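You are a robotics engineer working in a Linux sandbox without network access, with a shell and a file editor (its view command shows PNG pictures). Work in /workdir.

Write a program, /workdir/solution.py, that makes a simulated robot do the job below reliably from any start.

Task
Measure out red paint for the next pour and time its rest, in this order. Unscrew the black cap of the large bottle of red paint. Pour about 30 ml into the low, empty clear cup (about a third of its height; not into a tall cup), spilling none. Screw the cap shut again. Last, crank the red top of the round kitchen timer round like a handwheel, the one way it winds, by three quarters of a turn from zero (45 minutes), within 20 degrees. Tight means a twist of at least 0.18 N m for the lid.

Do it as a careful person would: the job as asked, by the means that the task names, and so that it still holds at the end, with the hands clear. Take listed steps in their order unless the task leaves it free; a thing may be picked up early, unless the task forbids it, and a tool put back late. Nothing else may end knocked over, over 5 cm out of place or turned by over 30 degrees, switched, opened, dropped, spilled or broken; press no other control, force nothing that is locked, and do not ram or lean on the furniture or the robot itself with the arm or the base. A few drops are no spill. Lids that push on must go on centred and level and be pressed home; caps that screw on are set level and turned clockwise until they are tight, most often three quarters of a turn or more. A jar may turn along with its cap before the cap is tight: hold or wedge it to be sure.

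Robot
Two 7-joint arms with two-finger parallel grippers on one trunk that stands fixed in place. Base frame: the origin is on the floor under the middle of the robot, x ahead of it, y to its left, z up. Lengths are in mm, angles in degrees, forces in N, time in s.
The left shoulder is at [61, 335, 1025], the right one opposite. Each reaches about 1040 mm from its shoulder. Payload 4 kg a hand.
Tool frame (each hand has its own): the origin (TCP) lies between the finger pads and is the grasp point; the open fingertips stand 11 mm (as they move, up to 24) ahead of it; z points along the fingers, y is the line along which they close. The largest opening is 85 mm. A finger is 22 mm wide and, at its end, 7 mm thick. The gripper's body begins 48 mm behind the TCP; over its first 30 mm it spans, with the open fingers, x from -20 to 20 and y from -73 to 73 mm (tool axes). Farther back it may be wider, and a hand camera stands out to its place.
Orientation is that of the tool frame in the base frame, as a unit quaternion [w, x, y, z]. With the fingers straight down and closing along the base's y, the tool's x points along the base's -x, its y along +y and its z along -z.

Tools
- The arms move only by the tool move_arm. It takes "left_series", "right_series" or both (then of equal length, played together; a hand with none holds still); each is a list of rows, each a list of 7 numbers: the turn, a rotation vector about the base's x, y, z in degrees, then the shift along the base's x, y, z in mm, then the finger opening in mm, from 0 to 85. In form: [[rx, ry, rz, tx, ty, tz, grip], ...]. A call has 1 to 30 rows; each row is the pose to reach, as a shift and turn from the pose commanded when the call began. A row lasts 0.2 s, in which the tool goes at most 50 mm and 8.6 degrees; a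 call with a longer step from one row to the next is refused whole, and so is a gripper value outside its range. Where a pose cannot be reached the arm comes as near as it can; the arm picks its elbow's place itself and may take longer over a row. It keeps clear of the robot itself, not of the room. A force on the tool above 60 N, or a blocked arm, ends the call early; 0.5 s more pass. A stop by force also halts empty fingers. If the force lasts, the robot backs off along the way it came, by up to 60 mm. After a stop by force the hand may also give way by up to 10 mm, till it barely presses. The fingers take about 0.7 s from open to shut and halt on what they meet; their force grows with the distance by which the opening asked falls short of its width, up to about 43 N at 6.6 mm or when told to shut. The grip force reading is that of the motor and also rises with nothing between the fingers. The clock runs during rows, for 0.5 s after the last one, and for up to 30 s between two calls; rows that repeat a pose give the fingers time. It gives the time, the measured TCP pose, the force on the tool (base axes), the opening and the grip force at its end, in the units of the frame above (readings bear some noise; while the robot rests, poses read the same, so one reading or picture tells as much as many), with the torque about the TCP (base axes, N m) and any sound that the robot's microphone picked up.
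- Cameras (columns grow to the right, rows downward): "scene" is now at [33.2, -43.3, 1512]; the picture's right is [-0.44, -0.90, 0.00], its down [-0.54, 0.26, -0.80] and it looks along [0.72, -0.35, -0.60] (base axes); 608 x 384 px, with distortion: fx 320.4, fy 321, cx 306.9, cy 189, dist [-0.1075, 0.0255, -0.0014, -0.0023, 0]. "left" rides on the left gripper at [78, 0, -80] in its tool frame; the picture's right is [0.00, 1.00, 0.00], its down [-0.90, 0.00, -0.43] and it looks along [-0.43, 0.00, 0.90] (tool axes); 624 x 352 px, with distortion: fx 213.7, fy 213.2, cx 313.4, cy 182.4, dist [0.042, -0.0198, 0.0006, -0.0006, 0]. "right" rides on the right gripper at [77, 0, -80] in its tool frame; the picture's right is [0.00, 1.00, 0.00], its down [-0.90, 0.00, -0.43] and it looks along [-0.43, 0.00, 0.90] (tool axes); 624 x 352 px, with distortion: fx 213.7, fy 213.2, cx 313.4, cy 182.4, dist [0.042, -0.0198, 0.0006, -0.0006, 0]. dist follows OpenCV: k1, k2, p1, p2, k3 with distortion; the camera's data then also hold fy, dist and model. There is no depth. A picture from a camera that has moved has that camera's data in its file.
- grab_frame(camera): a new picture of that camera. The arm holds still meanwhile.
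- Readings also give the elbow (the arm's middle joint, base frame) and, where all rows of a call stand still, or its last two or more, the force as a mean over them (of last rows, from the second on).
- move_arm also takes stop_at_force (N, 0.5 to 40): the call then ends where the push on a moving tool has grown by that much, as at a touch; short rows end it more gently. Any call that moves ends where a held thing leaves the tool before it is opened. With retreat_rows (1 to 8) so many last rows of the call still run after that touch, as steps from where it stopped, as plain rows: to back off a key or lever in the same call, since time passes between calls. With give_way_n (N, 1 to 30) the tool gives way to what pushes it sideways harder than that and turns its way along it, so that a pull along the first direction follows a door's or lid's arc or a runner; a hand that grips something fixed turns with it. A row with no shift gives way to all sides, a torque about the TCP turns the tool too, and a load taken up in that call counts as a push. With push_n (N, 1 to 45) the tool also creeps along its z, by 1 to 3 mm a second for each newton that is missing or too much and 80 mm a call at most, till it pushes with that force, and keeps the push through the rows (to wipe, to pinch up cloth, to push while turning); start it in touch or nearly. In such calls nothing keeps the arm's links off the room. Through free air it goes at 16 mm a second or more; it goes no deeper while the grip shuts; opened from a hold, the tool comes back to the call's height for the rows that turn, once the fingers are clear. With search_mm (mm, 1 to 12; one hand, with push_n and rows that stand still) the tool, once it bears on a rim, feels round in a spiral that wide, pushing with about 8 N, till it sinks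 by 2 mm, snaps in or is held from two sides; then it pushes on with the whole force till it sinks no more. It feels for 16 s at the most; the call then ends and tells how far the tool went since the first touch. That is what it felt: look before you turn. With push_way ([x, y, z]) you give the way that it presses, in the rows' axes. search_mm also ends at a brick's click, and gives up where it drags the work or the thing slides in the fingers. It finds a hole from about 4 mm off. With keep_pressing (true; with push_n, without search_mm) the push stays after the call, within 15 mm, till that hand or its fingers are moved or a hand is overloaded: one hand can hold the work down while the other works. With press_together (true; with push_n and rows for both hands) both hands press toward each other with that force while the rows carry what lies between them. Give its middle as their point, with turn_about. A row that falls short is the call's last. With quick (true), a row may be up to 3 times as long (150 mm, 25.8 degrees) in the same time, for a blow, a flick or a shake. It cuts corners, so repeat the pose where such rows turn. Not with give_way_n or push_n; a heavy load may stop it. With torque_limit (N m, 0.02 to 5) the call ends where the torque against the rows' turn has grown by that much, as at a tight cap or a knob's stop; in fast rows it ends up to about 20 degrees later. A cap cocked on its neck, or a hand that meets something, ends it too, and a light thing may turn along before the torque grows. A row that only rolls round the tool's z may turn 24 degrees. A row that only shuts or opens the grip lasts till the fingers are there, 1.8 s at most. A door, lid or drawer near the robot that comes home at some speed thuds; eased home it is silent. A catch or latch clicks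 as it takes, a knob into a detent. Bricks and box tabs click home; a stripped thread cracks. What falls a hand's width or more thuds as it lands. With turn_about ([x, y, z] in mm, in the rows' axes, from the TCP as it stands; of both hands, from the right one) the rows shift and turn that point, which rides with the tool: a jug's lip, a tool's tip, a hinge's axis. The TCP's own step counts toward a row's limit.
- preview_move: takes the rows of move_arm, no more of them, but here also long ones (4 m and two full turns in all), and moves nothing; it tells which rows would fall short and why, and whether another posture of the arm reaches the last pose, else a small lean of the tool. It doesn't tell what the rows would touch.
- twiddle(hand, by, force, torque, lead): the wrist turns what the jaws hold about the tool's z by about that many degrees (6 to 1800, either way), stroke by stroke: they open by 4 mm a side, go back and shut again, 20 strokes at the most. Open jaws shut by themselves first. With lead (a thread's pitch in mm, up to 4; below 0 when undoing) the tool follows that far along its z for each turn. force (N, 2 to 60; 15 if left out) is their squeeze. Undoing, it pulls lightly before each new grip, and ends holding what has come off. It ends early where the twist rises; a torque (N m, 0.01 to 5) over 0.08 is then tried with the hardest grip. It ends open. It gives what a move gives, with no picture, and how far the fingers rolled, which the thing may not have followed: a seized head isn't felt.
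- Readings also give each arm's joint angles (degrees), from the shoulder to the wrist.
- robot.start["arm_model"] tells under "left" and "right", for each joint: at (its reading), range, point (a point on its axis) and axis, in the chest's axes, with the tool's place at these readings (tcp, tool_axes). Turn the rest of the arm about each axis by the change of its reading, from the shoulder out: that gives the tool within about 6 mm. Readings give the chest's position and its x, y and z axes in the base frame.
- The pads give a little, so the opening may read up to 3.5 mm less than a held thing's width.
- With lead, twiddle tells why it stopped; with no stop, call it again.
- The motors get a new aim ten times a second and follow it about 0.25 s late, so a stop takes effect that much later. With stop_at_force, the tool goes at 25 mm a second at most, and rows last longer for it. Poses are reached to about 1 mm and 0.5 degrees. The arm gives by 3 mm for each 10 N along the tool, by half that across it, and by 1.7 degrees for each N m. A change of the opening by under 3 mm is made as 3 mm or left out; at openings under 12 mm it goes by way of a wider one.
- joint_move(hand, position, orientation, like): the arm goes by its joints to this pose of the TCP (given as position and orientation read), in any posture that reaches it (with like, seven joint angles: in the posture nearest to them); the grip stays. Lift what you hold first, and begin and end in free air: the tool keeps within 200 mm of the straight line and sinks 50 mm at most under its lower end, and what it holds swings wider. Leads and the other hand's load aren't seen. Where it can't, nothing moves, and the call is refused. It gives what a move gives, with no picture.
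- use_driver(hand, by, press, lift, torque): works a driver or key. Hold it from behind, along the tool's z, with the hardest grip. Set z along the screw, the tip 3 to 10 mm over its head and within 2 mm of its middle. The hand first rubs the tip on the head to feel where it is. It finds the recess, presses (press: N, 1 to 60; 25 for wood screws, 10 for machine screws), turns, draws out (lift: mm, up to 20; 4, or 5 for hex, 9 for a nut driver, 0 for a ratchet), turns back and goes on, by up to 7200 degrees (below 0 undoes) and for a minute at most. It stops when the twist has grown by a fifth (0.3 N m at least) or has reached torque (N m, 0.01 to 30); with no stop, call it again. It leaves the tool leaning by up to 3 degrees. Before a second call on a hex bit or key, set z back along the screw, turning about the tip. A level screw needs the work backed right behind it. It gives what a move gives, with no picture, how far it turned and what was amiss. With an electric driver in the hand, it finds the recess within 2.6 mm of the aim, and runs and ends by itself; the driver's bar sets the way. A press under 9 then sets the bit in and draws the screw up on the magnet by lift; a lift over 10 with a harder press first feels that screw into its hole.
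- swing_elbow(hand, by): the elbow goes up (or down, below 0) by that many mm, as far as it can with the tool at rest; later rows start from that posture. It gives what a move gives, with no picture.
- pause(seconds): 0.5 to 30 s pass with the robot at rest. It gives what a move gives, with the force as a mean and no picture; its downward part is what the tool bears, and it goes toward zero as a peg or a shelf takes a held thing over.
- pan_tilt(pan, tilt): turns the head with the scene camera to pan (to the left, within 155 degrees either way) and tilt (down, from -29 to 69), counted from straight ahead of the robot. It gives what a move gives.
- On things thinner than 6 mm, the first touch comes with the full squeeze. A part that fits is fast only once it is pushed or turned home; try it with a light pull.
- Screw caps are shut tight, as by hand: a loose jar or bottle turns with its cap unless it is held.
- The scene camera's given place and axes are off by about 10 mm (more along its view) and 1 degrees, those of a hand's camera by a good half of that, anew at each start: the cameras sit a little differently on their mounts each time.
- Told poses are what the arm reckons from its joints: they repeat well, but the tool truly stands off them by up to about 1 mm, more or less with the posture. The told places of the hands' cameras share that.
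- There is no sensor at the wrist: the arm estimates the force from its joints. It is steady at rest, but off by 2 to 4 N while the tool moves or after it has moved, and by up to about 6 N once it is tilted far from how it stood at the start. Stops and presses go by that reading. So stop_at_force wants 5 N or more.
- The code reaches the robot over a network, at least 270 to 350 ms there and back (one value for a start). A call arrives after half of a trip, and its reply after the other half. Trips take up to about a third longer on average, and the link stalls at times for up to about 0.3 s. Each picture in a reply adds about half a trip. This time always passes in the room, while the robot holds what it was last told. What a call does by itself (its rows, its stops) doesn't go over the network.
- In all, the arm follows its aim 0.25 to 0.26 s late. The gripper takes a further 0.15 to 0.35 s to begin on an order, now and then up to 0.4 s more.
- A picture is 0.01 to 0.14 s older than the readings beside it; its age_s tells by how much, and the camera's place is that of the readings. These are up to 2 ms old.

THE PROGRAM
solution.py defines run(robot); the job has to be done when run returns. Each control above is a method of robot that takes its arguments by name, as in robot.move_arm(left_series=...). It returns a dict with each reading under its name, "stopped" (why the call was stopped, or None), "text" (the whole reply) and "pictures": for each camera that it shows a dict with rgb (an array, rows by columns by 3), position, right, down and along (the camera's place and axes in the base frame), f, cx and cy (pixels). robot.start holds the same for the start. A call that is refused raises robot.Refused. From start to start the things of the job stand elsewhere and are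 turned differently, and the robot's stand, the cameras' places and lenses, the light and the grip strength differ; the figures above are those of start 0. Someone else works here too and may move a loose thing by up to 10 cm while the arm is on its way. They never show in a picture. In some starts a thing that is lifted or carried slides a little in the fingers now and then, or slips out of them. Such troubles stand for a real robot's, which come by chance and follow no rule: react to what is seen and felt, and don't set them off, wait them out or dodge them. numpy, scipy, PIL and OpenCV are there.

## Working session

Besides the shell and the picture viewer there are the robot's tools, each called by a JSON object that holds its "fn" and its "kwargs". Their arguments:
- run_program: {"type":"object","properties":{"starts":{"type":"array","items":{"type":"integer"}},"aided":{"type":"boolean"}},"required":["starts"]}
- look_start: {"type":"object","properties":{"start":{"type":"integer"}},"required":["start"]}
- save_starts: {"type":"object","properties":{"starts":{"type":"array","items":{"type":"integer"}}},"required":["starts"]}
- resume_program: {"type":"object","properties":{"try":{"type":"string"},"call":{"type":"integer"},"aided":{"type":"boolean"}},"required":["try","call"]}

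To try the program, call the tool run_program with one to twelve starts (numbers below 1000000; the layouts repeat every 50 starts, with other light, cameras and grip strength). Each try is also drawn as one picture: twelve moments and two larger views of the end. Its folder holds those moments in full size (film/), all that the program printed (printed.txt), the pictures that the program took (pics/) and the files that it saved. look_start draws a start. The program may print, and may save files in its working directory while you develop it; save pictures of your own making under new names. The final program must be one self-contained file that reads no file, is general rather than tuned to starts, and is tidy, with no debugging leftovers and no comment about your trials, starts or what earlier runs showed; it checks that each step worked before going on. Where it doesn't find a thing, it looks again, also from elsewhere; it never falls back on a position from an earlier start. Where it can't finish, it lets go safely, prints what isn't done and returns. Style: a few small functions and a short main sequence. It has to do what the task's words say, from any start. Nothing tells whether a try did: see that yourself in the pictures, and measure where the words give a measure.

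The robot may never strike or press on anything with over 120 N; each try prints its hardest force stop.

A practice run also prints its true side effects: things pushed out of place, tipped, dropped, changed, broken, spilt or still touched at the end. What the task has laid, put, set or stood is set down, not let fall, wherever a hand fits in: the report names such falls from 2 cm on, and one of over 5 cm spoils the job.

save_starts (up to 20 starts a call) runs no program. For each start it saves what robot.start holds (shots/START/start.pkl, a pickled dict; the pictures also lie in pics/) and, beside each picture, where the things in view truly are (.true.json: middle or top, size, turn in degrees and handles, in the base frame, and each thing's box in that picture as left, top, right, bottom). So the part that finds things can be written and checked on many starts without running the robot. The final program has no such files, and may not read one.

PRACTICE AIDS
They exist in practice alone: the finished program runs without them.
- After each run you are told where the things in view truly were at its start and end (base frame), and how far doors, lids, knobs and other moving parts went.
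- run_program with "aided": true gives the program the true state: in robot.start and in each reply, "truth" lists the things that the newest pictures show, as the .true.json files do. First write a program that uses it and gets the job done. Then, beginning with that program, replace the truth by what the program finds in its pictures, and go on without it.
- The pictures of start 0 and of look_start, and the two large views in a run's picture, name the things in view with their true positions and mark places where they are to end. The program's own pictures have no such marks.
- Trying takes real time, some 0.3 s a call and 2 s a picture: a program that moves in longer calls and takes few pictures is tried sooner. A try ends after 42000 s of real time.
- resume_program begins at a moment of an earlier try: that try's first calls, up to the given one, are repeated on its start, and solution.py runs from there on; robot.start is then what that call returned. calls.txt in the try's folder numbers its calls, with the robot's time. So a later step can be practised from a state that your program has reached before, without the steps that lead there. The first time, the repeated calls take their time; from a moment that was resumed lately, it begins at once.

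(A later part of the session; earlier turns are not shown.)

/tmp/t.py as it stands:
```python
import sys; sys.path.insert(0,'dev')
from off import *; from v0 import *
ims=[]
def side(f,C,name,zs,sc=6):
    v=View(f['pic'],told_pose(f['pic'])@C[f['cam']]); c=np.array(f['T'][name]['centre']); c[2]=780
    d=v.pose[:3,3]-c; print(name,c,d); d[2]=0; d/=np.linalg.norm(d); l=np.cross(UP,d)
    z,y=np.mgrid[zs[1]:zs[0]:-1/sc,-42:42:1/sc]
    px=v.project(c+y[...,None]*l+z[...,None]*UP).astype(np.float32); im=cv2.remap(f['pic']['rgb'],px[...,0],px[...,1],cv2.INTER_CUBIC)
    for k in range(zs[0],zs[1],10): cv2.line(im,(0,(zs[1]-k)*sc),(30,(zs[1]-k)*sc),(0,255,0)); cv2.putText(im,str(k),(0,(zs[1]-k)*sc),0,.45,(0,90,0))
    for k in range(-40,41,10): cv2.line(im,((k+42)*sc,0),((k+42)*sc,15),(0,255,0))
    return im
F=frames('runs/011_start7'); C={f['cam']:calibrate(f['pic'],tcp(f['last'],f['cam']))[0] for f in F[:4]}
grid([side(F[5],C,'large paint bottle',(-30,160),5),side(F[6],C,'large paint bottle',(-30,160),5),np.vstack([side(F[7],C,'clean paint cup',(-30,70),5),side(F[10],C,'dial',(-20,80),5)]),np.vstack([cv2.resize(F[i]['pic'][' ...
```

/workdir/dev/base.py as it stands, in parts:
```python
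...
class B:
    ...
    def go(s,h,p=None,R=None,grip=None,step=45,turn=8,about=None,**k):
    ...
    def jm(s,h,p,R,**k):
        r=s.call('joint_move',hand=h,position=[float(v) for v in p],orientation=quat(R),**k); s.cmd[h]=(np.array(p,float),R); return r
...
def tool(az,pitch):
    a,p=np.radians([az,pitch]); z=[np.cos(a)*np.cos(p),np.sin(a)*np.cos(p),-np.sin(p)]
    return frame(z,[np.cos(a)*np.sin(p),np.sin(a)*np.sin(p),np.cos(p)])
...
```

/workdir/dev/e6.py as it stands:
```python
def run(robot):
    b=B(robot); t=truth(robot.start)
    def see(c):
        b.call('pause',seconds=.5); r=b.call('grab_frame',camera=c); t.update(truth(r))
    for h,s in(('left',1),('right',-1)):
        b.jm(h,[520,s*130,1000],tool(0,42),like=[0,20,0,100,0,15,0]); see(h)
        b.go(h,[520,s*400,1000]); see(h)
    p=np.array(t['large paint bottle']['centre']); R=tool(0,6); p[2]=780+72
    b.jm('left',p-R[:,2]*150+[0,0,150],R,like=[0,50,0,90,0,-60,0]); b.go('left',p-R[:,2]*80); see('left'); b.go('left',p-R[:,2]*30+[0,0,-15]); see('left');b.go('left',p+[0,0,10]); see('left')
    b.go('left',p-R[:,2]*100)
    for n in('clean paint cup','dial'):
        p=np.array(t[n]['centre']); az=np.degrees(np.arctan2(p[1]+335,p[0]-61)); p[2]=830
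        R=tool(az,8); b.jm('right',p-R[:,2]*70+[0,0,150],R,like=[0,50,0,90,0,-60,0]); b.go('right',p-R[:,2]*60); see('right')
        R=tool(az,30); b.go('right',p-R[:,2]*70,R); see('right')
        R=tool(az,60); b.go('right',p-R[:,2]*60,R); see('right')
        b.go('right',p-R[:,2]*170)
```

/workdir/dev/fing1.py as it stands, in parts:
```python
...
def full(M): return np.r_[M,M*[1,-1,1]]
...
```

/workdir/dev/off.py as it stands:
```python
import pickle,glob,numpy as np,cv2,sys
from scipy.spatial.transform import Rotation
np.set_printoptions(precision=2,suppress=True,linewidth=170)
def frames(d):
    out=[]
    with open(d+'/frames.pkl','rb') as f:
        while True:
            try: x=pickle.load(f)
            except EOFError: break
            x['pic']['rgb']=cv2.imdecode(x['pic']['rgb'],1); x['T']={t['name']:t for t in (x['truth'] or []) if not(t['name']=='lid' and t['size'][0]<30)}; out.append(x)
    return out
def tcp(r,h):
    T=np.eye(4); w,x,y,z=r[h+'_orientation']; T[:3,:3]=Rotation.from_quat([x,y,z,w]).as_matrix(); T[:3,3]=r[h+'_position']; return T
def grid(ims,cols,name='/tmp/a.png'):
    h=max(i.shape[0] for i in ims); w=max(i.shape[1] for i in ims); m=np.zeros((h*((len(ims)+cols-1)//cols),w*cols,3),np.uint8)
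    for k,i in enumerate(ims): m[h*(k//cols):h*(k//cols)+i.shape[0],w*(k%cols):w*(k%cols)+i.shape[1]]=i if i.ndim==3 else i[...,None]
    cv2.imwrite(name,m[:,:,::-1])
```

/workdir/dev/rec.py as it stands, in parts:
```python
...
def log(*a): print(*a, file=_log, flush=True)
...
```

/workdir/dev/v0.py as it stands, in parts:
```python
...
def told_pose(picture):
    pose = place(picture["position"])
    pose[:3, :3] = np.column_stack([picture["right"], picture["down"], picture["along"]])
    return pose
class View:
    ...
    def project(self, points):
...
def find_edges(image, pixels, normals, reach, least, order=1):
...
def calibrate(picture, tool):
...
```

View /tmp/a.png

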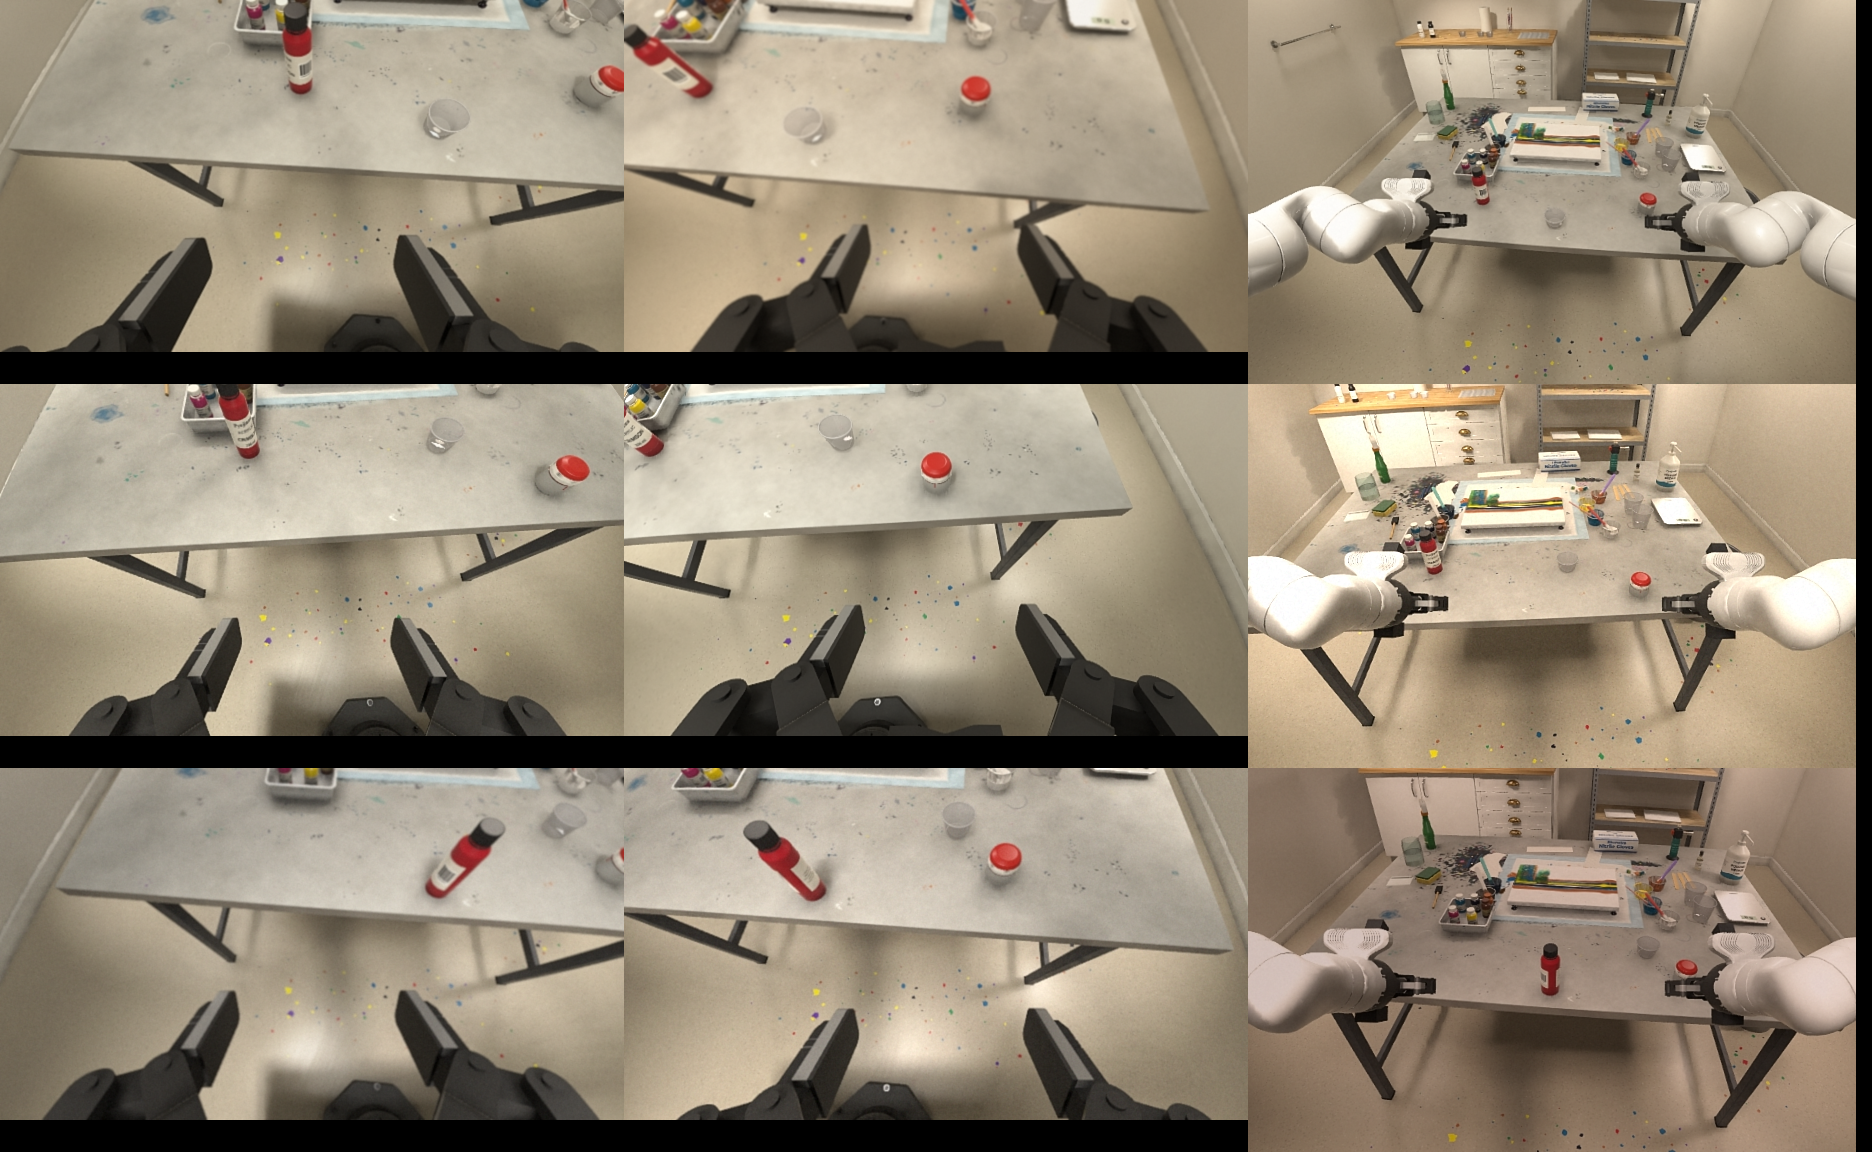

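```bash
cd /workdir; python3 - <<'E'
s=open('dev/e6.py').read()
s=s.replace("""    for h,s in(('left',1),('right',-1)):
        b.jm(h,[520,s*130,1000],tool(0,42),like=[0,20,0,100,0,15,0]); see(h)
        b.go(h,[520,s*400,1000]); see(h)
""","""    for h,s in(('left',1),('right',-1)): b.go(h,[480,s*400,1080])
    for h,s in(('left',1),('right',-1)):
        b.jm(h,[520,s*400,1000],tool(0,42),like=[0,20,0,100,0,15,0]); see(h)
        b.go(h,[520,s*130,1000],tool(-s*20,42)); see(h)
        b.go(h,[520,s*400,1000],tool(0,42))
""")
open('dev/e6.py','w').write(s)
E
cat dev/base.py dev/e6.py dev/rec.py > solution.py; sed -i 's/011_start7/012_start7/' /tmp/t.py; rm /tmp/a.png
```

```text
(no output)
```

{"fn": "run_program", "kwargs": {"starts": [4,7], "aided": true}}

```text
start 4: the program ran to its end; ended at 98 s after 49 calls; force stops 0; side effects: none; picture: runs/012_start4/film.png
truly, at the start (base frame, mm): large paint bottle middle [785.0, 298.0, 854.0], turned 133.0 degrees; clean paint cup middle [712.0, -47.0, 802.0], turned -66.0 degrees; dial middle [851.0, -211.0, 828.0], turned to 0.0 degrees (shut 0.0, open 355.0)
truly, at the end (base frame, mm): large paint bottle middle [785.0, 298.0, 854.0], turned 133.0 degrees; clean paint cup middle [712.0, -47.0, 802.0], turned -66.0 degrees; dial middle [851.0, -211.0, 828.0], turned to 0.0 degrees (shut 0.0, open 355.0); lid middle [785.0, 298.0, 921.0], turned 133.0 degrees; kitchen timer middle [851.0, -211.0, 797.0], turned -80.0 degrees; lid middle [989.0, 346.0, 850.0], turned -77.0 degrees; small paint bottle middle [989.0, 346.0, 820.0], turned -77.0 degrees; lid middle [998.0, 410.0, 850.0], turned -117.0 degrees; small paint bottle middle [998.0, 410.0, 820.0], turned -117.0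 degrees; silicone spatula middle [1062.0, -296.0, 834.0], turned 63.0 degrees; paint cup middle [1044.0, -332.0, 802.0], turned -92.0 degrees; paint caddy middle [1032.0, 367.0, 800.0], turned -92.0 degrees; lid middle [1052.0, 309.0, 850.0], turned -22.0 degrees; small paint bottle middle [1052.0, 309.0, 820.0], turned -22.0 degrees; silicone spatula middle [1132.0, -245.0, 836.0], turned 93.0 degrees; lid middle [1081.0, 354.0, 850.0], turned -72.0 degrees
truly, parts that move: dial turns from 0 (shut) to 355 (open) degrees: 0 at the start, 0 to 0 on the way, 0 at the end

start 7: the program ran to its end; ended at 96 s after 49 calls; force stops 0; side effects: none; picture: runs/012_start7/film.png
truly, at the start (base frame, mm): large paint bottle middle [778.0, 213.0, 854.0], turned 73.0 degrees; clean paint cup middle [767.0, 74.0, 802.0], turned -167.0 degrees; dial middle [812.0, -353.0, 828.0], turned to 0.0 degrees (shut 0.0, open 355.0)
truly, at the end (base frame, mm): large paint bottle middle [778.0, 213.0, 854.0], turned 73.0 degrees; clean paint cup middle [767.0, 74.0, 802.0], turned -167.0 degrees; dial middle [812.0, -353.0, 828.0], turned to 0.0 degrees (shut 0.0, open 355.0); lid middle [778.0, 213.0, 921.0], turned 73.0 degrees; kitchen timer middle [812.0, -353.0, 797.0], turned 9.0 degrees; lid middle [984.0, 408.0, 850.0], turned -70.0 degrees; small paint bottle middle [984.0, 408.0, 820.0], turned -70.0 degrees; lid middle [985.0, 473.0, 850.0], turned -110.0 degrees; small paint bottle middle [985.0, 473.0, 820.0], turned -110.0 degrees; lid middle [1052.0, 380.0, 850.0], turned -15.0 degrees; small paint bottle middle [1052.0, 380.0, 820.0], turned -15.0 degrees; paint caddy middle [1024.0, 435.0, 800.0], turned -85.0 degrees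; lid middle [1087.0, 383.0, 850.0], turned -115.0 degrees; small paint bottle middle [1087.0, 383.0, 820.0], turned -115.0 degrees
truly, parts that move: dial turns from 0 (shut) to 355 (open) degrees: 0 at the start, 0 to 0 on the way, 0 at the end
```

```bash
cd /workdir; python3 /tmp/t.py
```

```text
large paint bottle [778. 213. 780.] [-94.33   1.17 145.36]
large paint bottle [778. 213. 780.] [-64.63   1.37 166.85]
clean paint cup [767.  74. 780.] [-113.7   -65.35  145.72]
dial [ 812. -353.  780.] [-130.95    3.46  145.32]
```

View /tmp/a.png

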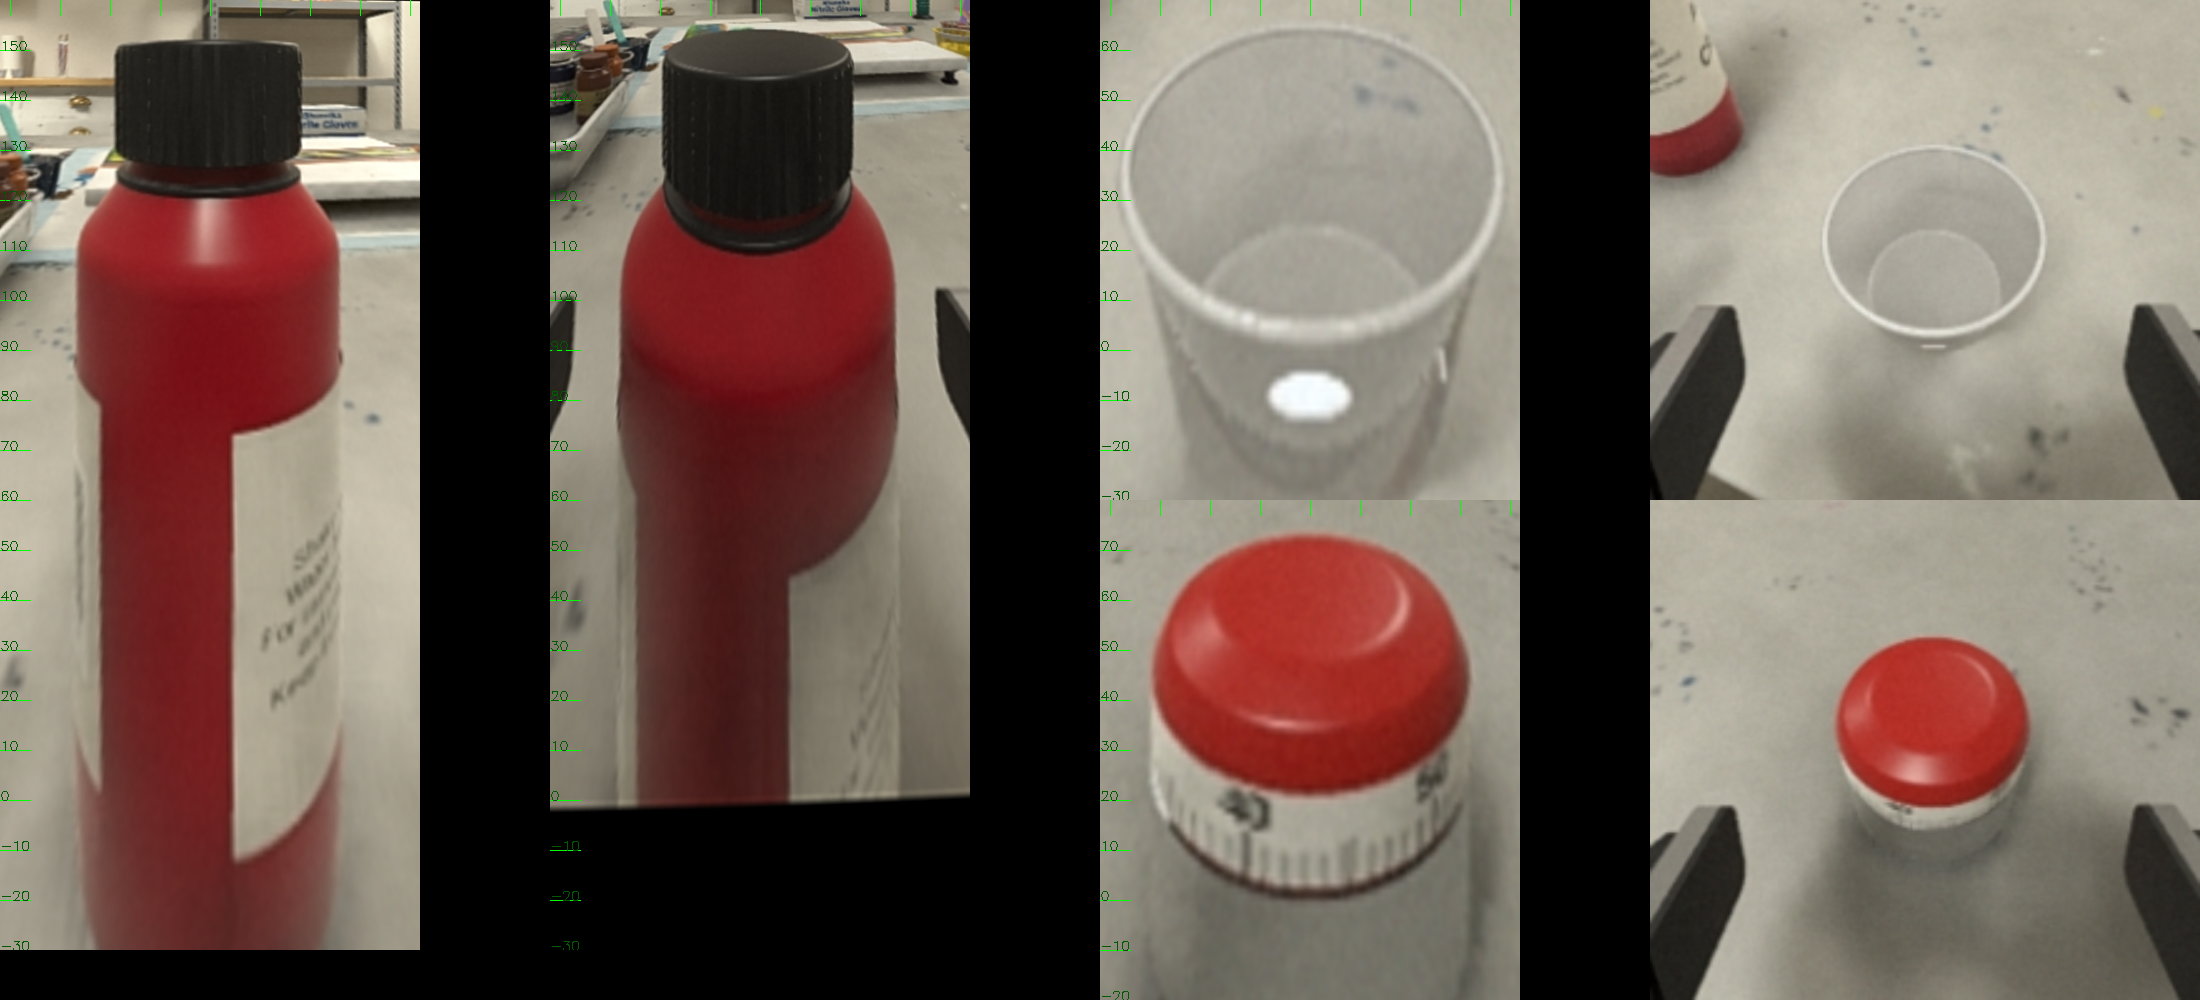

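```bash
cd /workdir; cat >> dev/v0.py <<'E'
def ring(radius, height, count=48):
    a = np.linspace(0, 2 * np.pi, count, endpoint=False)
    return np.c_[radius * np.cos(a), radius * np.sin(a), np.full(count, height)]
def outward(pixels):
    t = np.roll(pixels, -1, 0) - np.roll(pixels, 1, 0)
    n = t[:, ::-1] * [1, -1] / np.linalg.norm(t, axis=1)[:, None]
    return n * np.sign((n * (pixels - pixels.mean(0))).sum())
def hull_mix(pixels, count=72):
    idx = cv2.convexHull(pixels.astype(np.float32), returnPoints=False)[:, 0]
    idx = np.r_[idx, idx[0]]
    run = np.r_[0, np.cumsum(np.linalg.norm(np.diff(pixels[idx], axis=0), axis=1))]
    at = np.linspace(0, run[-1], count, endpoint=False)
    return lambda P: np.stack([np.interp(at, run, c) for c in P[idx].T], 1)
def redness(pic):
    rgb = cv2.GaussianBlur(pic["rgb"].astype(np.float32), (0, 0), 0.6)
    w=np.median((rgb/(rgb.mean(2,keepdims=True)+1))[rgb.mean(2)>70],0); rgb=rgb/w
    return rgb[...,0]-2*rgb[...,1]
E
cat > /tmp/t.py <<'E'
import sys; sys.path.insert(0,'dev')
from off import *; from v0 import *
def multi(V,img,shape,x0,sp,order,least,sel=None,reaches=(6,4,3,2,2)):
    x=np.array(x0,float)
    for reach in reaches:
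        E=[]
        for v in V:
            m=hull_mix(v.project(shape(x)),120); px=v.project(m(shape(x))); n=outward(px); e,g=find_edges(img(v),px,n,reach,least,order)
            if sel: g&=sel(m(shape(x)))
            E.append((v,m,n,e,g))
        res=lambda x:[((v.project(m(shape(x)))-e)*n).sum(1)[g] for v,m,n,e,g in E]
        x=least_squares(lambda x:np.r_[np.concatenate(res(x))/(.1*reach),(x-x0)/sp],x,loss='cauchy').x
    print(x,[f'{np.median(abs(r)):.2f}/{len(r)}' for r in res(x) if len(r)]); return x
for s in(4,7):
    F=frames(f'runs/012_start{s}'); C={f['cam']:calibrate(f['pic'],tcp(f['last'],f['cam']))[0] for f in F[:4]}
    V=[View(f['pic'],told_pose(f['pic'])@C[f['cam']]) for f in F]; T={}
    for f in F: T.update(f['T'])
    c=np.r_[T['clean paint cup']['centre'][:2],780]
    print('rim',end=' '); x=multi(V[7:10],lambda v:v.grey,lambda x:c+[x[0],x[1],0]+ring(x[2],x[3],96),[0,0,36,43],5,2,1)
    print('floor',end=' '); multi(V[7:10],lambda v:v.grey,lambda x:c+[x[0],x[1],0]+ring(x[2],x[3],96),[x[0],x[1],26.5,2],5,2,.5,reaches=(4,3,2,2))
    c=np.r_[T['dial']['centre'][:2],780]
    print('dome',end=' '); multi(V[10:13],lambda v:redness(v.picture),lambda x:c+[x[0],x[1],0]+np.r_[ring(x[2],x[3],96),ring(x[4],x[5],96),ring(x[6],x[7],96)],[0,0,30.5,46,30,54,20,61],3,1,10)
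    c=np.r_[T['large paint bottle']['centre'][:2],780]
    print('body',end=' '); multi(V[4:7],lambda v:redness(v.picture),lambda x:c+[x[0],x[1],0]+np.r_[ring(x[5],0,96),ring(x[2],4,96),ring(x[2],x[3],96),ring(x[4],124,96)],[0,0,25.3,112,18,24],3,1,10,lambda P:(P[:,2]<780+26)|(abs(P[:,2]-888)<14))
    print('cap',end=' '); multi(V[4:7],lambda v:-v.grey,lambda x:c+[x[0],x[1],0]+np.r_[ring(x[2],x[3],96),ring(x[2],x[4],96)],[0,0,18,131,151],3,1,10)
E
python3 /tmp/t.py
```

```text
rim [-0.17  0.56 35.91 43.99] ['0.13/120', '0.13/120', '0.12/120']
floor [-0.23  0.55 25.12  1.6 ] ['0.13/61', '0.13/90', '0.01/120']
dome [ 0.24 -0.22 30.52 50.82 29.98 54.26 28.06 58.4 ] ['0.13/120', '0.09/120', '0.19/120']
body [ -1.82   0.04  24.58 114.53  18.75  21.93] ['0.24/57', '0.28/53', '0.39/31']
cap [  0.72  -0.03  18.33 130.24 150.81] ['0.39/78', '0.34/93', '0.17/65']
rim [-0.42 -0.01 35.84 43.18] ['0.51/120', '0.13/120', '0.12/120']
floor [-0.51  0.07 25.08  0.94] ['0.25/65', '0.14/89', '0.01/120']
dome [-0.11  0.54 30.44 49.7  28.41 56.84 27.1  58.01] ['0.39/120', '0.13/120', '0.13/120']
body [ -0.68   0.44  25.02 113.72  18.74  23.13] ['0.24/56', '0.16/54', '0.49/28']
cap [  0.62   0.45  18.41 130.47 150.5 ] ['0.25/59', '0.24/92', '0.37/83']
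```

```bash
cd /workdir; cat > dev/p0.py <<E
"""Measure out red paint, cap the bottle again and set the kitchen timer.

One hand holds the bottle from the side and pours; the other turns the cap and watches the level in the cup.
Poses are 4 x 4 matrices in the base frame, lengths are in mm and angles in degrees.
"""
import cv2
import numpy as np
from scipy.ndimage import gaussian_filter1d, map_coordinates
from scipy.optimize import least_squares
from scipy.spatial.transform import Rotation

PAINT_ML = 30.0
TIMER_TURN = 270.0
CAP_TORQUE = 0.35

UP = np.array([0.0, 0.0, 1.0])
TABLE = 780.0
CELL = 2.5
GRID = np.stack(np.mgrid[540:1060:CELL, -700:700:CELL, TABLE:TABLE + 1], -1)[:, :, 0]

# Round things as (radius, height over their foot).
BODY = [(23.0, 0), (25.1, 4), (25.1, 110), (24.3, 114.5), (18.7, 124)]
NECK = [(15.5, 126), (15.5, 148)]
CAP = [(18.3, 0), (18.3, 20.5)]
DOME = [(30.5, 50.2), (29.9, 54.3), (27.6, 58.2)]
CUP_RIM = (35.9, 43.6)
CUP_INSIDE = [(24.3, 1.3), (34.2, 44)]
BULK = {"bottle": (26, 152), "cup": (37, 45), "timer": (32, 62)}

# Outline of an open finger as its camera sees it: x, y, z in the tool frame, outward direction in the picture.
FINGER = np.array([
$(cat /tmp/rows)
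])


class Trouble(Exception):
    """A step did not work."""


# ---------------------------------------------------------------- geometry

def place(shift=(0, 0, 0), turn=(0, 0, 0)):
    pose = np.eye(4)
    pose[:3, :3] = Rotation.from_rotvec(turn, degrees=True).as_matrix()
    pose[:3, 3] = shift
    return pose


def aim(point, heading, pitch):
    """Tool pose with the fingers along the heading, pitched down, and the camera on top."""
    return place(point, heading * UP) @ place(turn=(0, 90 + pitch, 0)) @ place(turn=180 * UP)


def apply(pose, points):
    return np.asarray(points) @ pose[:3, :3].T + pose[:3, 3]


def raised(pose, height):
    return place(height * UP) @ pose


def backed(pose, distance):
    return pose @ place(-distance * UP)


def change(start, end):
    """Shift and turn from one pose to another, in the base's axes."""
    return end[:3, 3] - start[:3, 3], Rotation.from_matrix(end[:3, :3] @ start[:3, :3].T).as_rotvec(degrees=True)


def between(start, end, step, turn_step):
    """Poses along the straight way to the end, at most a step apart."""
    shift, turn = change(start, end)
    count = int(max(np.linalg.norm(shift) / step, np.linalg.norm(turn) / turn_step)) + 1
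    origin = start[:3, 3]
    return [place(origin + t * shift, t * turn) @ place(-origin) @ start for t in np.linspace(0, 1, count + 1)[1:]]


def bearing(vector):
    return np.degrees(np.arctan2(vector[1], vector[0]))


def apart(a, b):
    return np.hypot(a[..., 0] - b[..., 0], a[..., 1] - b[..., 1])


def ring(radius, height, angles=range(0, 360, 5)):
    a = np.radians(angles)
    return np.c_[radius * np.cos(a), radius * np.sin(a), np.full(len(a), height)]


def solid(profile):
    return np.vstack([ring(*point) for point in profile])


E
cat > dev/p1.py <<'E'
# ---------------------------------------------------------------- pictures

class View:
    """A picture with the true pose of its camera."""

    def __init__(self, picture, mount_error):
        told = place(picture["position"])
        told[:3, :3] = np.column_stack([picture["right"], picture["down"], picture["along"]])
        self.picture, self.pose = picture, told @ mount_error
        self.eye = self.pose[:3, 3]
        r, g, b = cv2.split(cv2.GaussianBlur(picture["rgb"].astype(np.float32), (0, 0), 0.6))
        self.grey = (r + g + b) / 3
        self.redness = r - 2 * g
        self.red = np.clip(((r - np.maximum(g, b)) / (r + 15) - 0.3) / 0.2, 0, 1)

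    def project(self, points):
        p = self.picture
        x, y, z = np.moveaxis(apply(np.linalg.inv(self.pose), points), -1, 0)
        z = np.maximum(z, np.hypot(x, y) / 1.9)
        x, y = x / z, y / z
        k1, k2, p1, p2, k3 = p["dist"]
        r = x * x + y * y
        gain = 1 + r * (k1 + r * (k2 + r * k3)) + 2 * (p1 * y + p2 * x)
        return np.stack([p["f"] * (x * gain + p2 * r) + p["cx"], p["fy"] * (y * gain + p1 * r) + p["cy"]], -1)

    def at(self, image, points):
        """The image's values where the points show; NaN outside the picture."""
        return sample(image, self.project(points), np.nan)


def sample(image, pixels, outside=0.0):
    return map_coordinates(image, [pixels[..., 1], pixels[..., 0]], order=1, cval=outside)


def find_edges(image, pixels, normals, reach, least, order):
    """The strongest fall (order 1) or bright line (order 2) along each normal, and whether there is one."""
    line = pixels[:, None] + np.arange(-reach - 2, reach + 2.01, 0.125)[:, None] * normals[:, None]
    along = (normals[:, ::-1] * [1, -1])[:, None]
    profile = np.mean([sample(image, line + k * along, np.nan) for k in (-1, 0, 1)], 0)
    strength = -gaussian_filter1d(profile, 5 * order, order=order, truncate=6)[:, 16:-16] * 8 ** order
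    best = strength.argmax(1)
    found = (strength.max(1) > least) & (best > 0) & (best < strength.shape[1] - 1)
    return line[np.arange(len(line)), best + 16], found


def fit_outline(image, outline, guess, spread, least, reaches, order=1):
    """Fit the values of a model to the image's edges; gives them and the share of the outline that agrees."""
    values = guess = np.array(guess, float)
    for reach in reaches:
        pixels_at, normals = outline(values)
        edges, found = find_edges(image, pixels_at(values), normals, reach, least, order)

        def misses(v):
            return ((pixels_at(v) - edges) * normals).sum(1)[found]

        values = least_squares(lambda v: np.r_[misses(v) / (0.15 * reach), (v - guess) / spread], values,
                               loss="soft_l1", x_scale=spread, max_nfev=12).x
    return values, (abs(misses(values)) < 1).sum() / max(len(found), 1)


def fit_solids(view, image, parts, pose, spread, least=6, reaches=(8, 5, 3, 2), order=1):
    """Refine the pose of convex parts, each given as (points, lowest and highest height that shows an edge)."""
    def outline(values):
        points, normals = [], []
        for cloud, low, high in parts:
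            pixels = view.project(apply(pose @ place(values[:3], values[3:]), cloud))
            hull = cv2.convexHull(pixels.astype(np.float32), returnPoints=False)[:, 0]
            loop = np.c_[cloud, pixels][np.r_[hull, hull[0]]]
            length = np.r_[0, np.cumsum(apart(loop[1:, 3:], loop[:-1, 3:]))]
            even = np.stack([np.interp(np.arange(120) * length[-1] / 120, length, c) for c in loop.T], 1)
            tangent = np.roll(even[:, 3:], -1, 0) - np.roll(even[:, 3:], 1, 0)
            keep = (even[:, 2] >= low) & (even[:, 2] <= high)
            points.append(even[keep, :3])
            normals.append((tangent[:, ::-1] * [1, -1] / (np.linalg.norm(tangent, axis=1)[:, None] + 1e-9))[keep])
        return lambda v: view.project(apply(pose @ place(v[:3], v[3:]), np.vstack(points))), np.vstack(normals)

    values, share = fit_outline(image, outline, np.zeros(6), spread, least, reaches, order)
    return pose @ place(values[:3], values[3:]), share


def mount_error(picture, tool):
    """How the camera truly sits against its told pose, from the outline of the open fingers."""
    view = View(picture, np.eye(4))
    points = apply(np.linalg.inv(view.pose) @ tool, np.r_[FINGER[:, :3], FINGER[:, :3] * [1, -1, 1]])
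    normals = ring(1, 0, np.r_[FINGER[:, 3], 180 - FINGER[:, 3]])[:, :2]
    view.pose = np.eye(4)
    shifts = np.mgrid[-18:19:1.5, -18:19:1.5, -24:25:2].reshape(3, -1).T
    pixels = view.project(points - shifts[:, None])
    light = np.log(cv2.GaussianBlur(view.grey, (0, 0), 1.5) + 10)
    contrast = sample(light, pixels + 2.5 * normals, np.nan) - sample(light, pixels - 2.5 * normals, np.nan)
    shift = shifts[np.nansum(np.clip(contrast, -0.4, 0.4), 1).argmax()]

    def pixels_at(v):
        return view.project(apply(np.linalg.inv(place(v[:3], v[3:6])), points)) + v[6] * normals

    values, share = fit_outline(-view.grey, lambda _: (pixels_at, normals), [*shift, 0, 0, 0, 0],
                                [5, 5, 5, 0.5, 0.5, 0.5, 0.2], 5, (5, 3, 2))
    return place(values[:3], values[3:6]), share


def facing(view, image, spots, probes):
    """Mean of the image at probes (toward the camera, sideways, up) round each spot."""
    toward = (view.eye - spots) * [1, 1, 0] / (apart(view.eye, spots)[..., None] + 1e-6)
    side = np.cross(UP, toward)
    return np.mean([view.at(image, spots + a * toward + b * side + c * UP) for a, b, c in probes], 0)


def bottle_score(view, spots):
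    foot = facing(view, view.red, spots, np.r_[ring(25, 7, (-45, 0, 45)), ring(25, 20, (-45, 0, 45))])
    shoulder = facing(view, view.red, spots, np.r_[ring(25, 98, (-45, 0, 45)), ring(23, 116, (-55, 0, 55))])
    beside = facing(view, view.red, spots, np.r_[ring(34, 0, (-90, -40, 0, 40, 90)), ring(33, 105, (-90, 90))])
    return np.minimum(foot, shoulder) - beside


def timer_score(view, spots):
    top = facing(view, view.red, spots, np.r_[ring(24, 56, range(0, 360, 45)), [(0, 0, 60)]])
    return top - 1.5 * facing(view, view.red, spots, ring(38, 54, range(0, 360, 30)))


def cup_score(view, spots):
    """High where a thin bright ring stands at the height of the low cup's rim round a plain inside."""
    light = np.log(view.grey + 10)
    inner, rim, outer = (np.array([view.at(light, spots + p) for p in ring(r, CUP_RIM[1], range(0, 360, 15))])
                         for r in CUP_RIM[0] + np.array([-5, 0, 5]))
    line = np.clip((rim - (inner + outer) / 2) / 0.03, -1, 1) - np.clip(abs(inner - outer) / 0.3 - 0.5, 0, 1)
    return line.mean(0)


SCORES = {"bottle": bottle_score, "timer": timer_score, "cup": cup_score}


def search(name, views, spots):
    """The spot at which the views show the thing best, and how well."""
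    scores = np.clip(np.nan_to_num([SCORES[name](view, spots) for view in views]), 0, 1)
    best = (scores ** 3).sum(0).argmax()
    return spots[best], scores[:, best].max()


def table_edge(views):
    """Slope and offset of the table's front edge, x = slope * y + offset."""
    y = np.arange(-450, 451, 15.0)
    slope, offset = (a.ravel() for a in np.mgrid[-0.25:0.25:0.005, 500:780:2.0])
    lines = np.stack(np.broadcast_arrays(slope[:, None] * y + offset[:, None], y, TABLE), -1)
    score = 0
    for view in views:
        near, far = view.project(lines - [4, 0, 0]), view.project(lines + [4, 0, 0])
        for channel in cv2.split(np.log(view.picture["rgb"].astype(np.float32) + 10))[::2]:
            score += np.nansum(np.minimum(abs(sample(channel, far, np.nan) - sample(channel, near, np.nan)), 0.2), 1)
    return slope[score.argmax()], offset[score.argmax()]


E
cat > dev/tsearch.py <<'E'
import sys,time; sys.path.insert(0,'dev')
from off import *
exec(open('dev/p0.py').read()+open('dev/p1.py').read())
N={'bottle':'large paint bottle','cup':'clean paint cup','timer':'dial'}
for d in sys.argv[1:]:
    F=frames(d); n=2 if '010_' in d else 4; T={}
    for f in F[::-1]: T.update(f['T'])
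    C={f['cam']:mount_error(f['pic'],tcp(f['last'],f['cam']))[0] for f in F[:n]}
    V=[View(f['pic'],C[f['cam']]) for f in F[:n]]; S=GRID.reshape(-1,3); out=d
    for k in N:
        t=time.time(); p,s=search(k,V,S); dt=time.time()-t; p2,s2=search(k,V,S[apart(S,p)>40]); out+=f" | {k} {p[:2]-T[N[k]]['centre'][:2]} {s:.2f} 2nd {s2:.2f} {p2[:2]} {dt:.1f}s"
    t=time.time(); print(out,np.array(table_edge(V)),round(time.time()-t,1))
E
python3 dev/tsearch.py runs/010_* runs/012_*
```

```text
runs/010_start1 | bottle [4.5 1. ] 0.91 2nd 0.30 [877.5 335. ] 0.2s | cup [2.5 1. ] 0.83 2nd 0.70 [1012.5 -365. ] 0.8s | timer [-1.  1.] 1.00 2nd 0.74 [892.5 282.5] 0.2s [  0.08 620.  ] 0.3
runs/010_start3 | bottle [ 2.  -3.5] 1.00 2nd 0.32 [ 875. -200.] 0.2s | cup [0.5 0.5] 0.84 2nd 0.59 [1020.  550.] 0.9s | timer [2.5 1.5] 0.83 2nd 0.74 [ 887.5 -142.5] 0.3s [  0.05 662.  ] 0.4
runs/010_start5 | bottle [8.5 1.5] 0.98 2nd 0.00 [ 540. -700.] 0.2s | cup [-0.5  0. ] 0.84 2nd 0.49 [897.5 465. ] 0.8s | timer [0.5 0.5] 1.00 2nd 0.63 [852.5 335. ] 0.3s [ -0.07 690.  ] 0.3
runs/010_start8 | bottle [2.  0.5] 0.87 2nd 0.33 [772.5 -30. ] 0.2s | cup [2.  0.5] 0.68 2nd 0.50 [992.5 210. ] 0.8s | timer [ 0. -1.] 1.00 2nd 0.65 [782.5  42.5] 0.3s [  0.08 678.  ] 0.4
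runs/012_start4 | bottle [2.5 2. ] 0.99 2nd 0.36 [820. 325.] 0.5s | cup [0.5 2. ] 0.97 2nd 0.82 [1042.5 -332.5] 1.8s | timer [-1.   3.5] 1.00 2nd 0.71 [832.5 282.5] 0.6s [  0.04 636.  ] 0.6
runs/012_start7 | bottle [ 2.  -0.5] 0.91 2nd 0.40 [815. 190.] 0.5s | cup [0.5 1. ] 0.93 2nd 0.49 [882.5 367.5] 1.7s | timer [0.5 3. ] 1.00 2nd 0.71 [827.5 227.5] 0.6s [ -0.1 686. ] 0.6
```

```bash
cd /workdir; python3 - <<'E'
s=open('dev/p1.py').read()
s=s.replace("""/ 0.2, 0, 1)

    def project""","""/ 0.2, 0, 1)
        self.vivid = np.clip((np.ptp([r, g, b], 0) / (np.max([r, g, b], 0) + 15) - 0.35) / 0.15, 0, 1)

    def project""")
s=s.replace("""round a plain inside.""","""round nothing coloured.""")
s=s.replace("""    return line.mean(0)
""","""    inside = np.r_[ring(30, CUP_RIM[1], range(0, 360, 15)), ring(16, CUP_RIM[1], range(0, 360, 30))]
    return line.mean(0) - np.minimum(10 * facing(view, view.vivid, spots, inside), 0.5)
""")
open('dev/p1.py','w').write(s)
E
python3 dev/tsearch.py runs/010_* runs/012_* | cut -d'|' -f3; cat > dev/lay.py <<'E'
import sys,json; sys.path.insert(0,'dev')
from off import *
exec(open('dev/p0.py').read()+open('dev/p1.py').read())
N={'bottle':'large paint bottle','cup':'clean paint cup','timer':'dial'}; L=[]
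for s in range(30):
    d=pickle.load(open(f'shots/{s}/start.pkl','rb')); T={}
    for c in ['scene','left','right']:
        for t in json.load(open(f'shots/{s}/pics/000_{c}.true.json'))['things']: T[t['name']]=t
    M={h:mount_error(d['pictures'][h],tcp(d,h)) for h in('left','right')}
    e=table_edge([View(d['pictures'][h],M[h][0]) for h in M]); P={k:np.r_[T[n]['centre'][:2],780] for k,n in N.items()}
    L.append((e,P)); print(s,np.array(e),[int(p[0]-e[0]*p[1]-e[1]) for p in P.values()],[round(float(m[1]),2) for m in M.values()],end=' || ' if s%2==0 else '\n')
pickle.dump(L,open('dev/lay.pkl','wb'))
E
python3 dev/lay.py
```

```text
 cup [2.5 1. ] 0.83 2nd 0.60 [997.5 602.5] 1.3s 
 cup [0.5 0.5] 0.84 2nd 0.59 [1020.  550.] 1.1s 
 cup [-0.5  0. ] 0.84 2nd 0.49 [897.5 465. ] 1.1s 
 cup [2.  0.5] 0.68 2nd 0.50 [992.5 210. ] 1.1s 
 cup [0.5 2. ] 0.97 2nd 0.53 [982.5 640. ] 2.3s 
 cup [0.5 1. ] 0.93 2nd 0.49 [882.5 367.5] 2.8s 
0 [  0.04 652.  ] [215, 45, 68] [0.83, 0.96] || 1 [  0.08 616.  ] [194, 103, 206] [0.56, 0.96]
2 [ -0.03 662.  ] [129, 132, 205] [0.98, 1.0] || 3 [  0.05 662.  ] [179, 93, 142] [0.83, 0.81]
4 [  0.04 636.  ] [137, 77, 223] [0.83, 1.0] || 5 [ -0.07 688.  ] [243, 227, 97] [0.83, 0.98]
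6 [  0.1 640. ] [165, 166, 50] [1.0, 0.98] || 7 [ -0.1 684. ] [114, 90, 94] [0.75, 0.98]
8 [  0.08 678.  ] [64, 252, 136] [0.83, 0.69] || 9 [  0.09 642.  ] [178, 221, 81] [0.81, 0.9]
10 [  0.03 594.  ] [169, 45, 219] [0.75, 0.88] || 11 [  0.04 664.  ] [123, 223, 142] [0.48, 0.96]
12 [ -0.03 604.  ] [28, 208, 215] [0.65, 0.96] || 13 [ -0.1 612. ] [124, 170, 247] [0.77, 0.88]
14 [  0.12 660.  ] [42, 202, 27] [0.79, 0.81] || 15 [  0.02 594.  ] [35, 179, 127] [0.85, 0.9]
16 [ -0.02 654.  ] [51, 95, 224] [0.88, 0.96] || 17 [  0. 672.] [102, 79, 220] [0.79, 0.92]
18 [ -0.08 632.  ] [67, 221, 59] [1.0, 0.98] || 19 [  0.1 660. ] [50, 56, 251] [0.62, 0.77]
20 [  0.12 648.  ] [192, 166, 84] [0.81, 1.0] || 21 [ -0.02 678.  ] [126, 228, 194] [0.79, 0.88]
22 [ -0.08 612.  ] [139, 47, 258] [0.73, 0.85] || 23 [  0.12 676.  ] [37, 241, 146] [0.75, 0.71]
24 [  0.03 594.  ] [259, 141, 113] [0.81, 0.69] || 25 [  0.07 644.  ] [222, 255, 64] [0.96, 0.98]
26 [  0.04 604.  ] [30, 223, 107] [0.98, 1.0] || 27 [  0.04 680.  ] [99, 118, 84] [0.94, 0.77]
28 [  0.04 596.  ] [148, 77, 144] [0.9, 0.88] || 29 [  0.1 646. ] [200, 156, 104] [0.48, 0.85]
```

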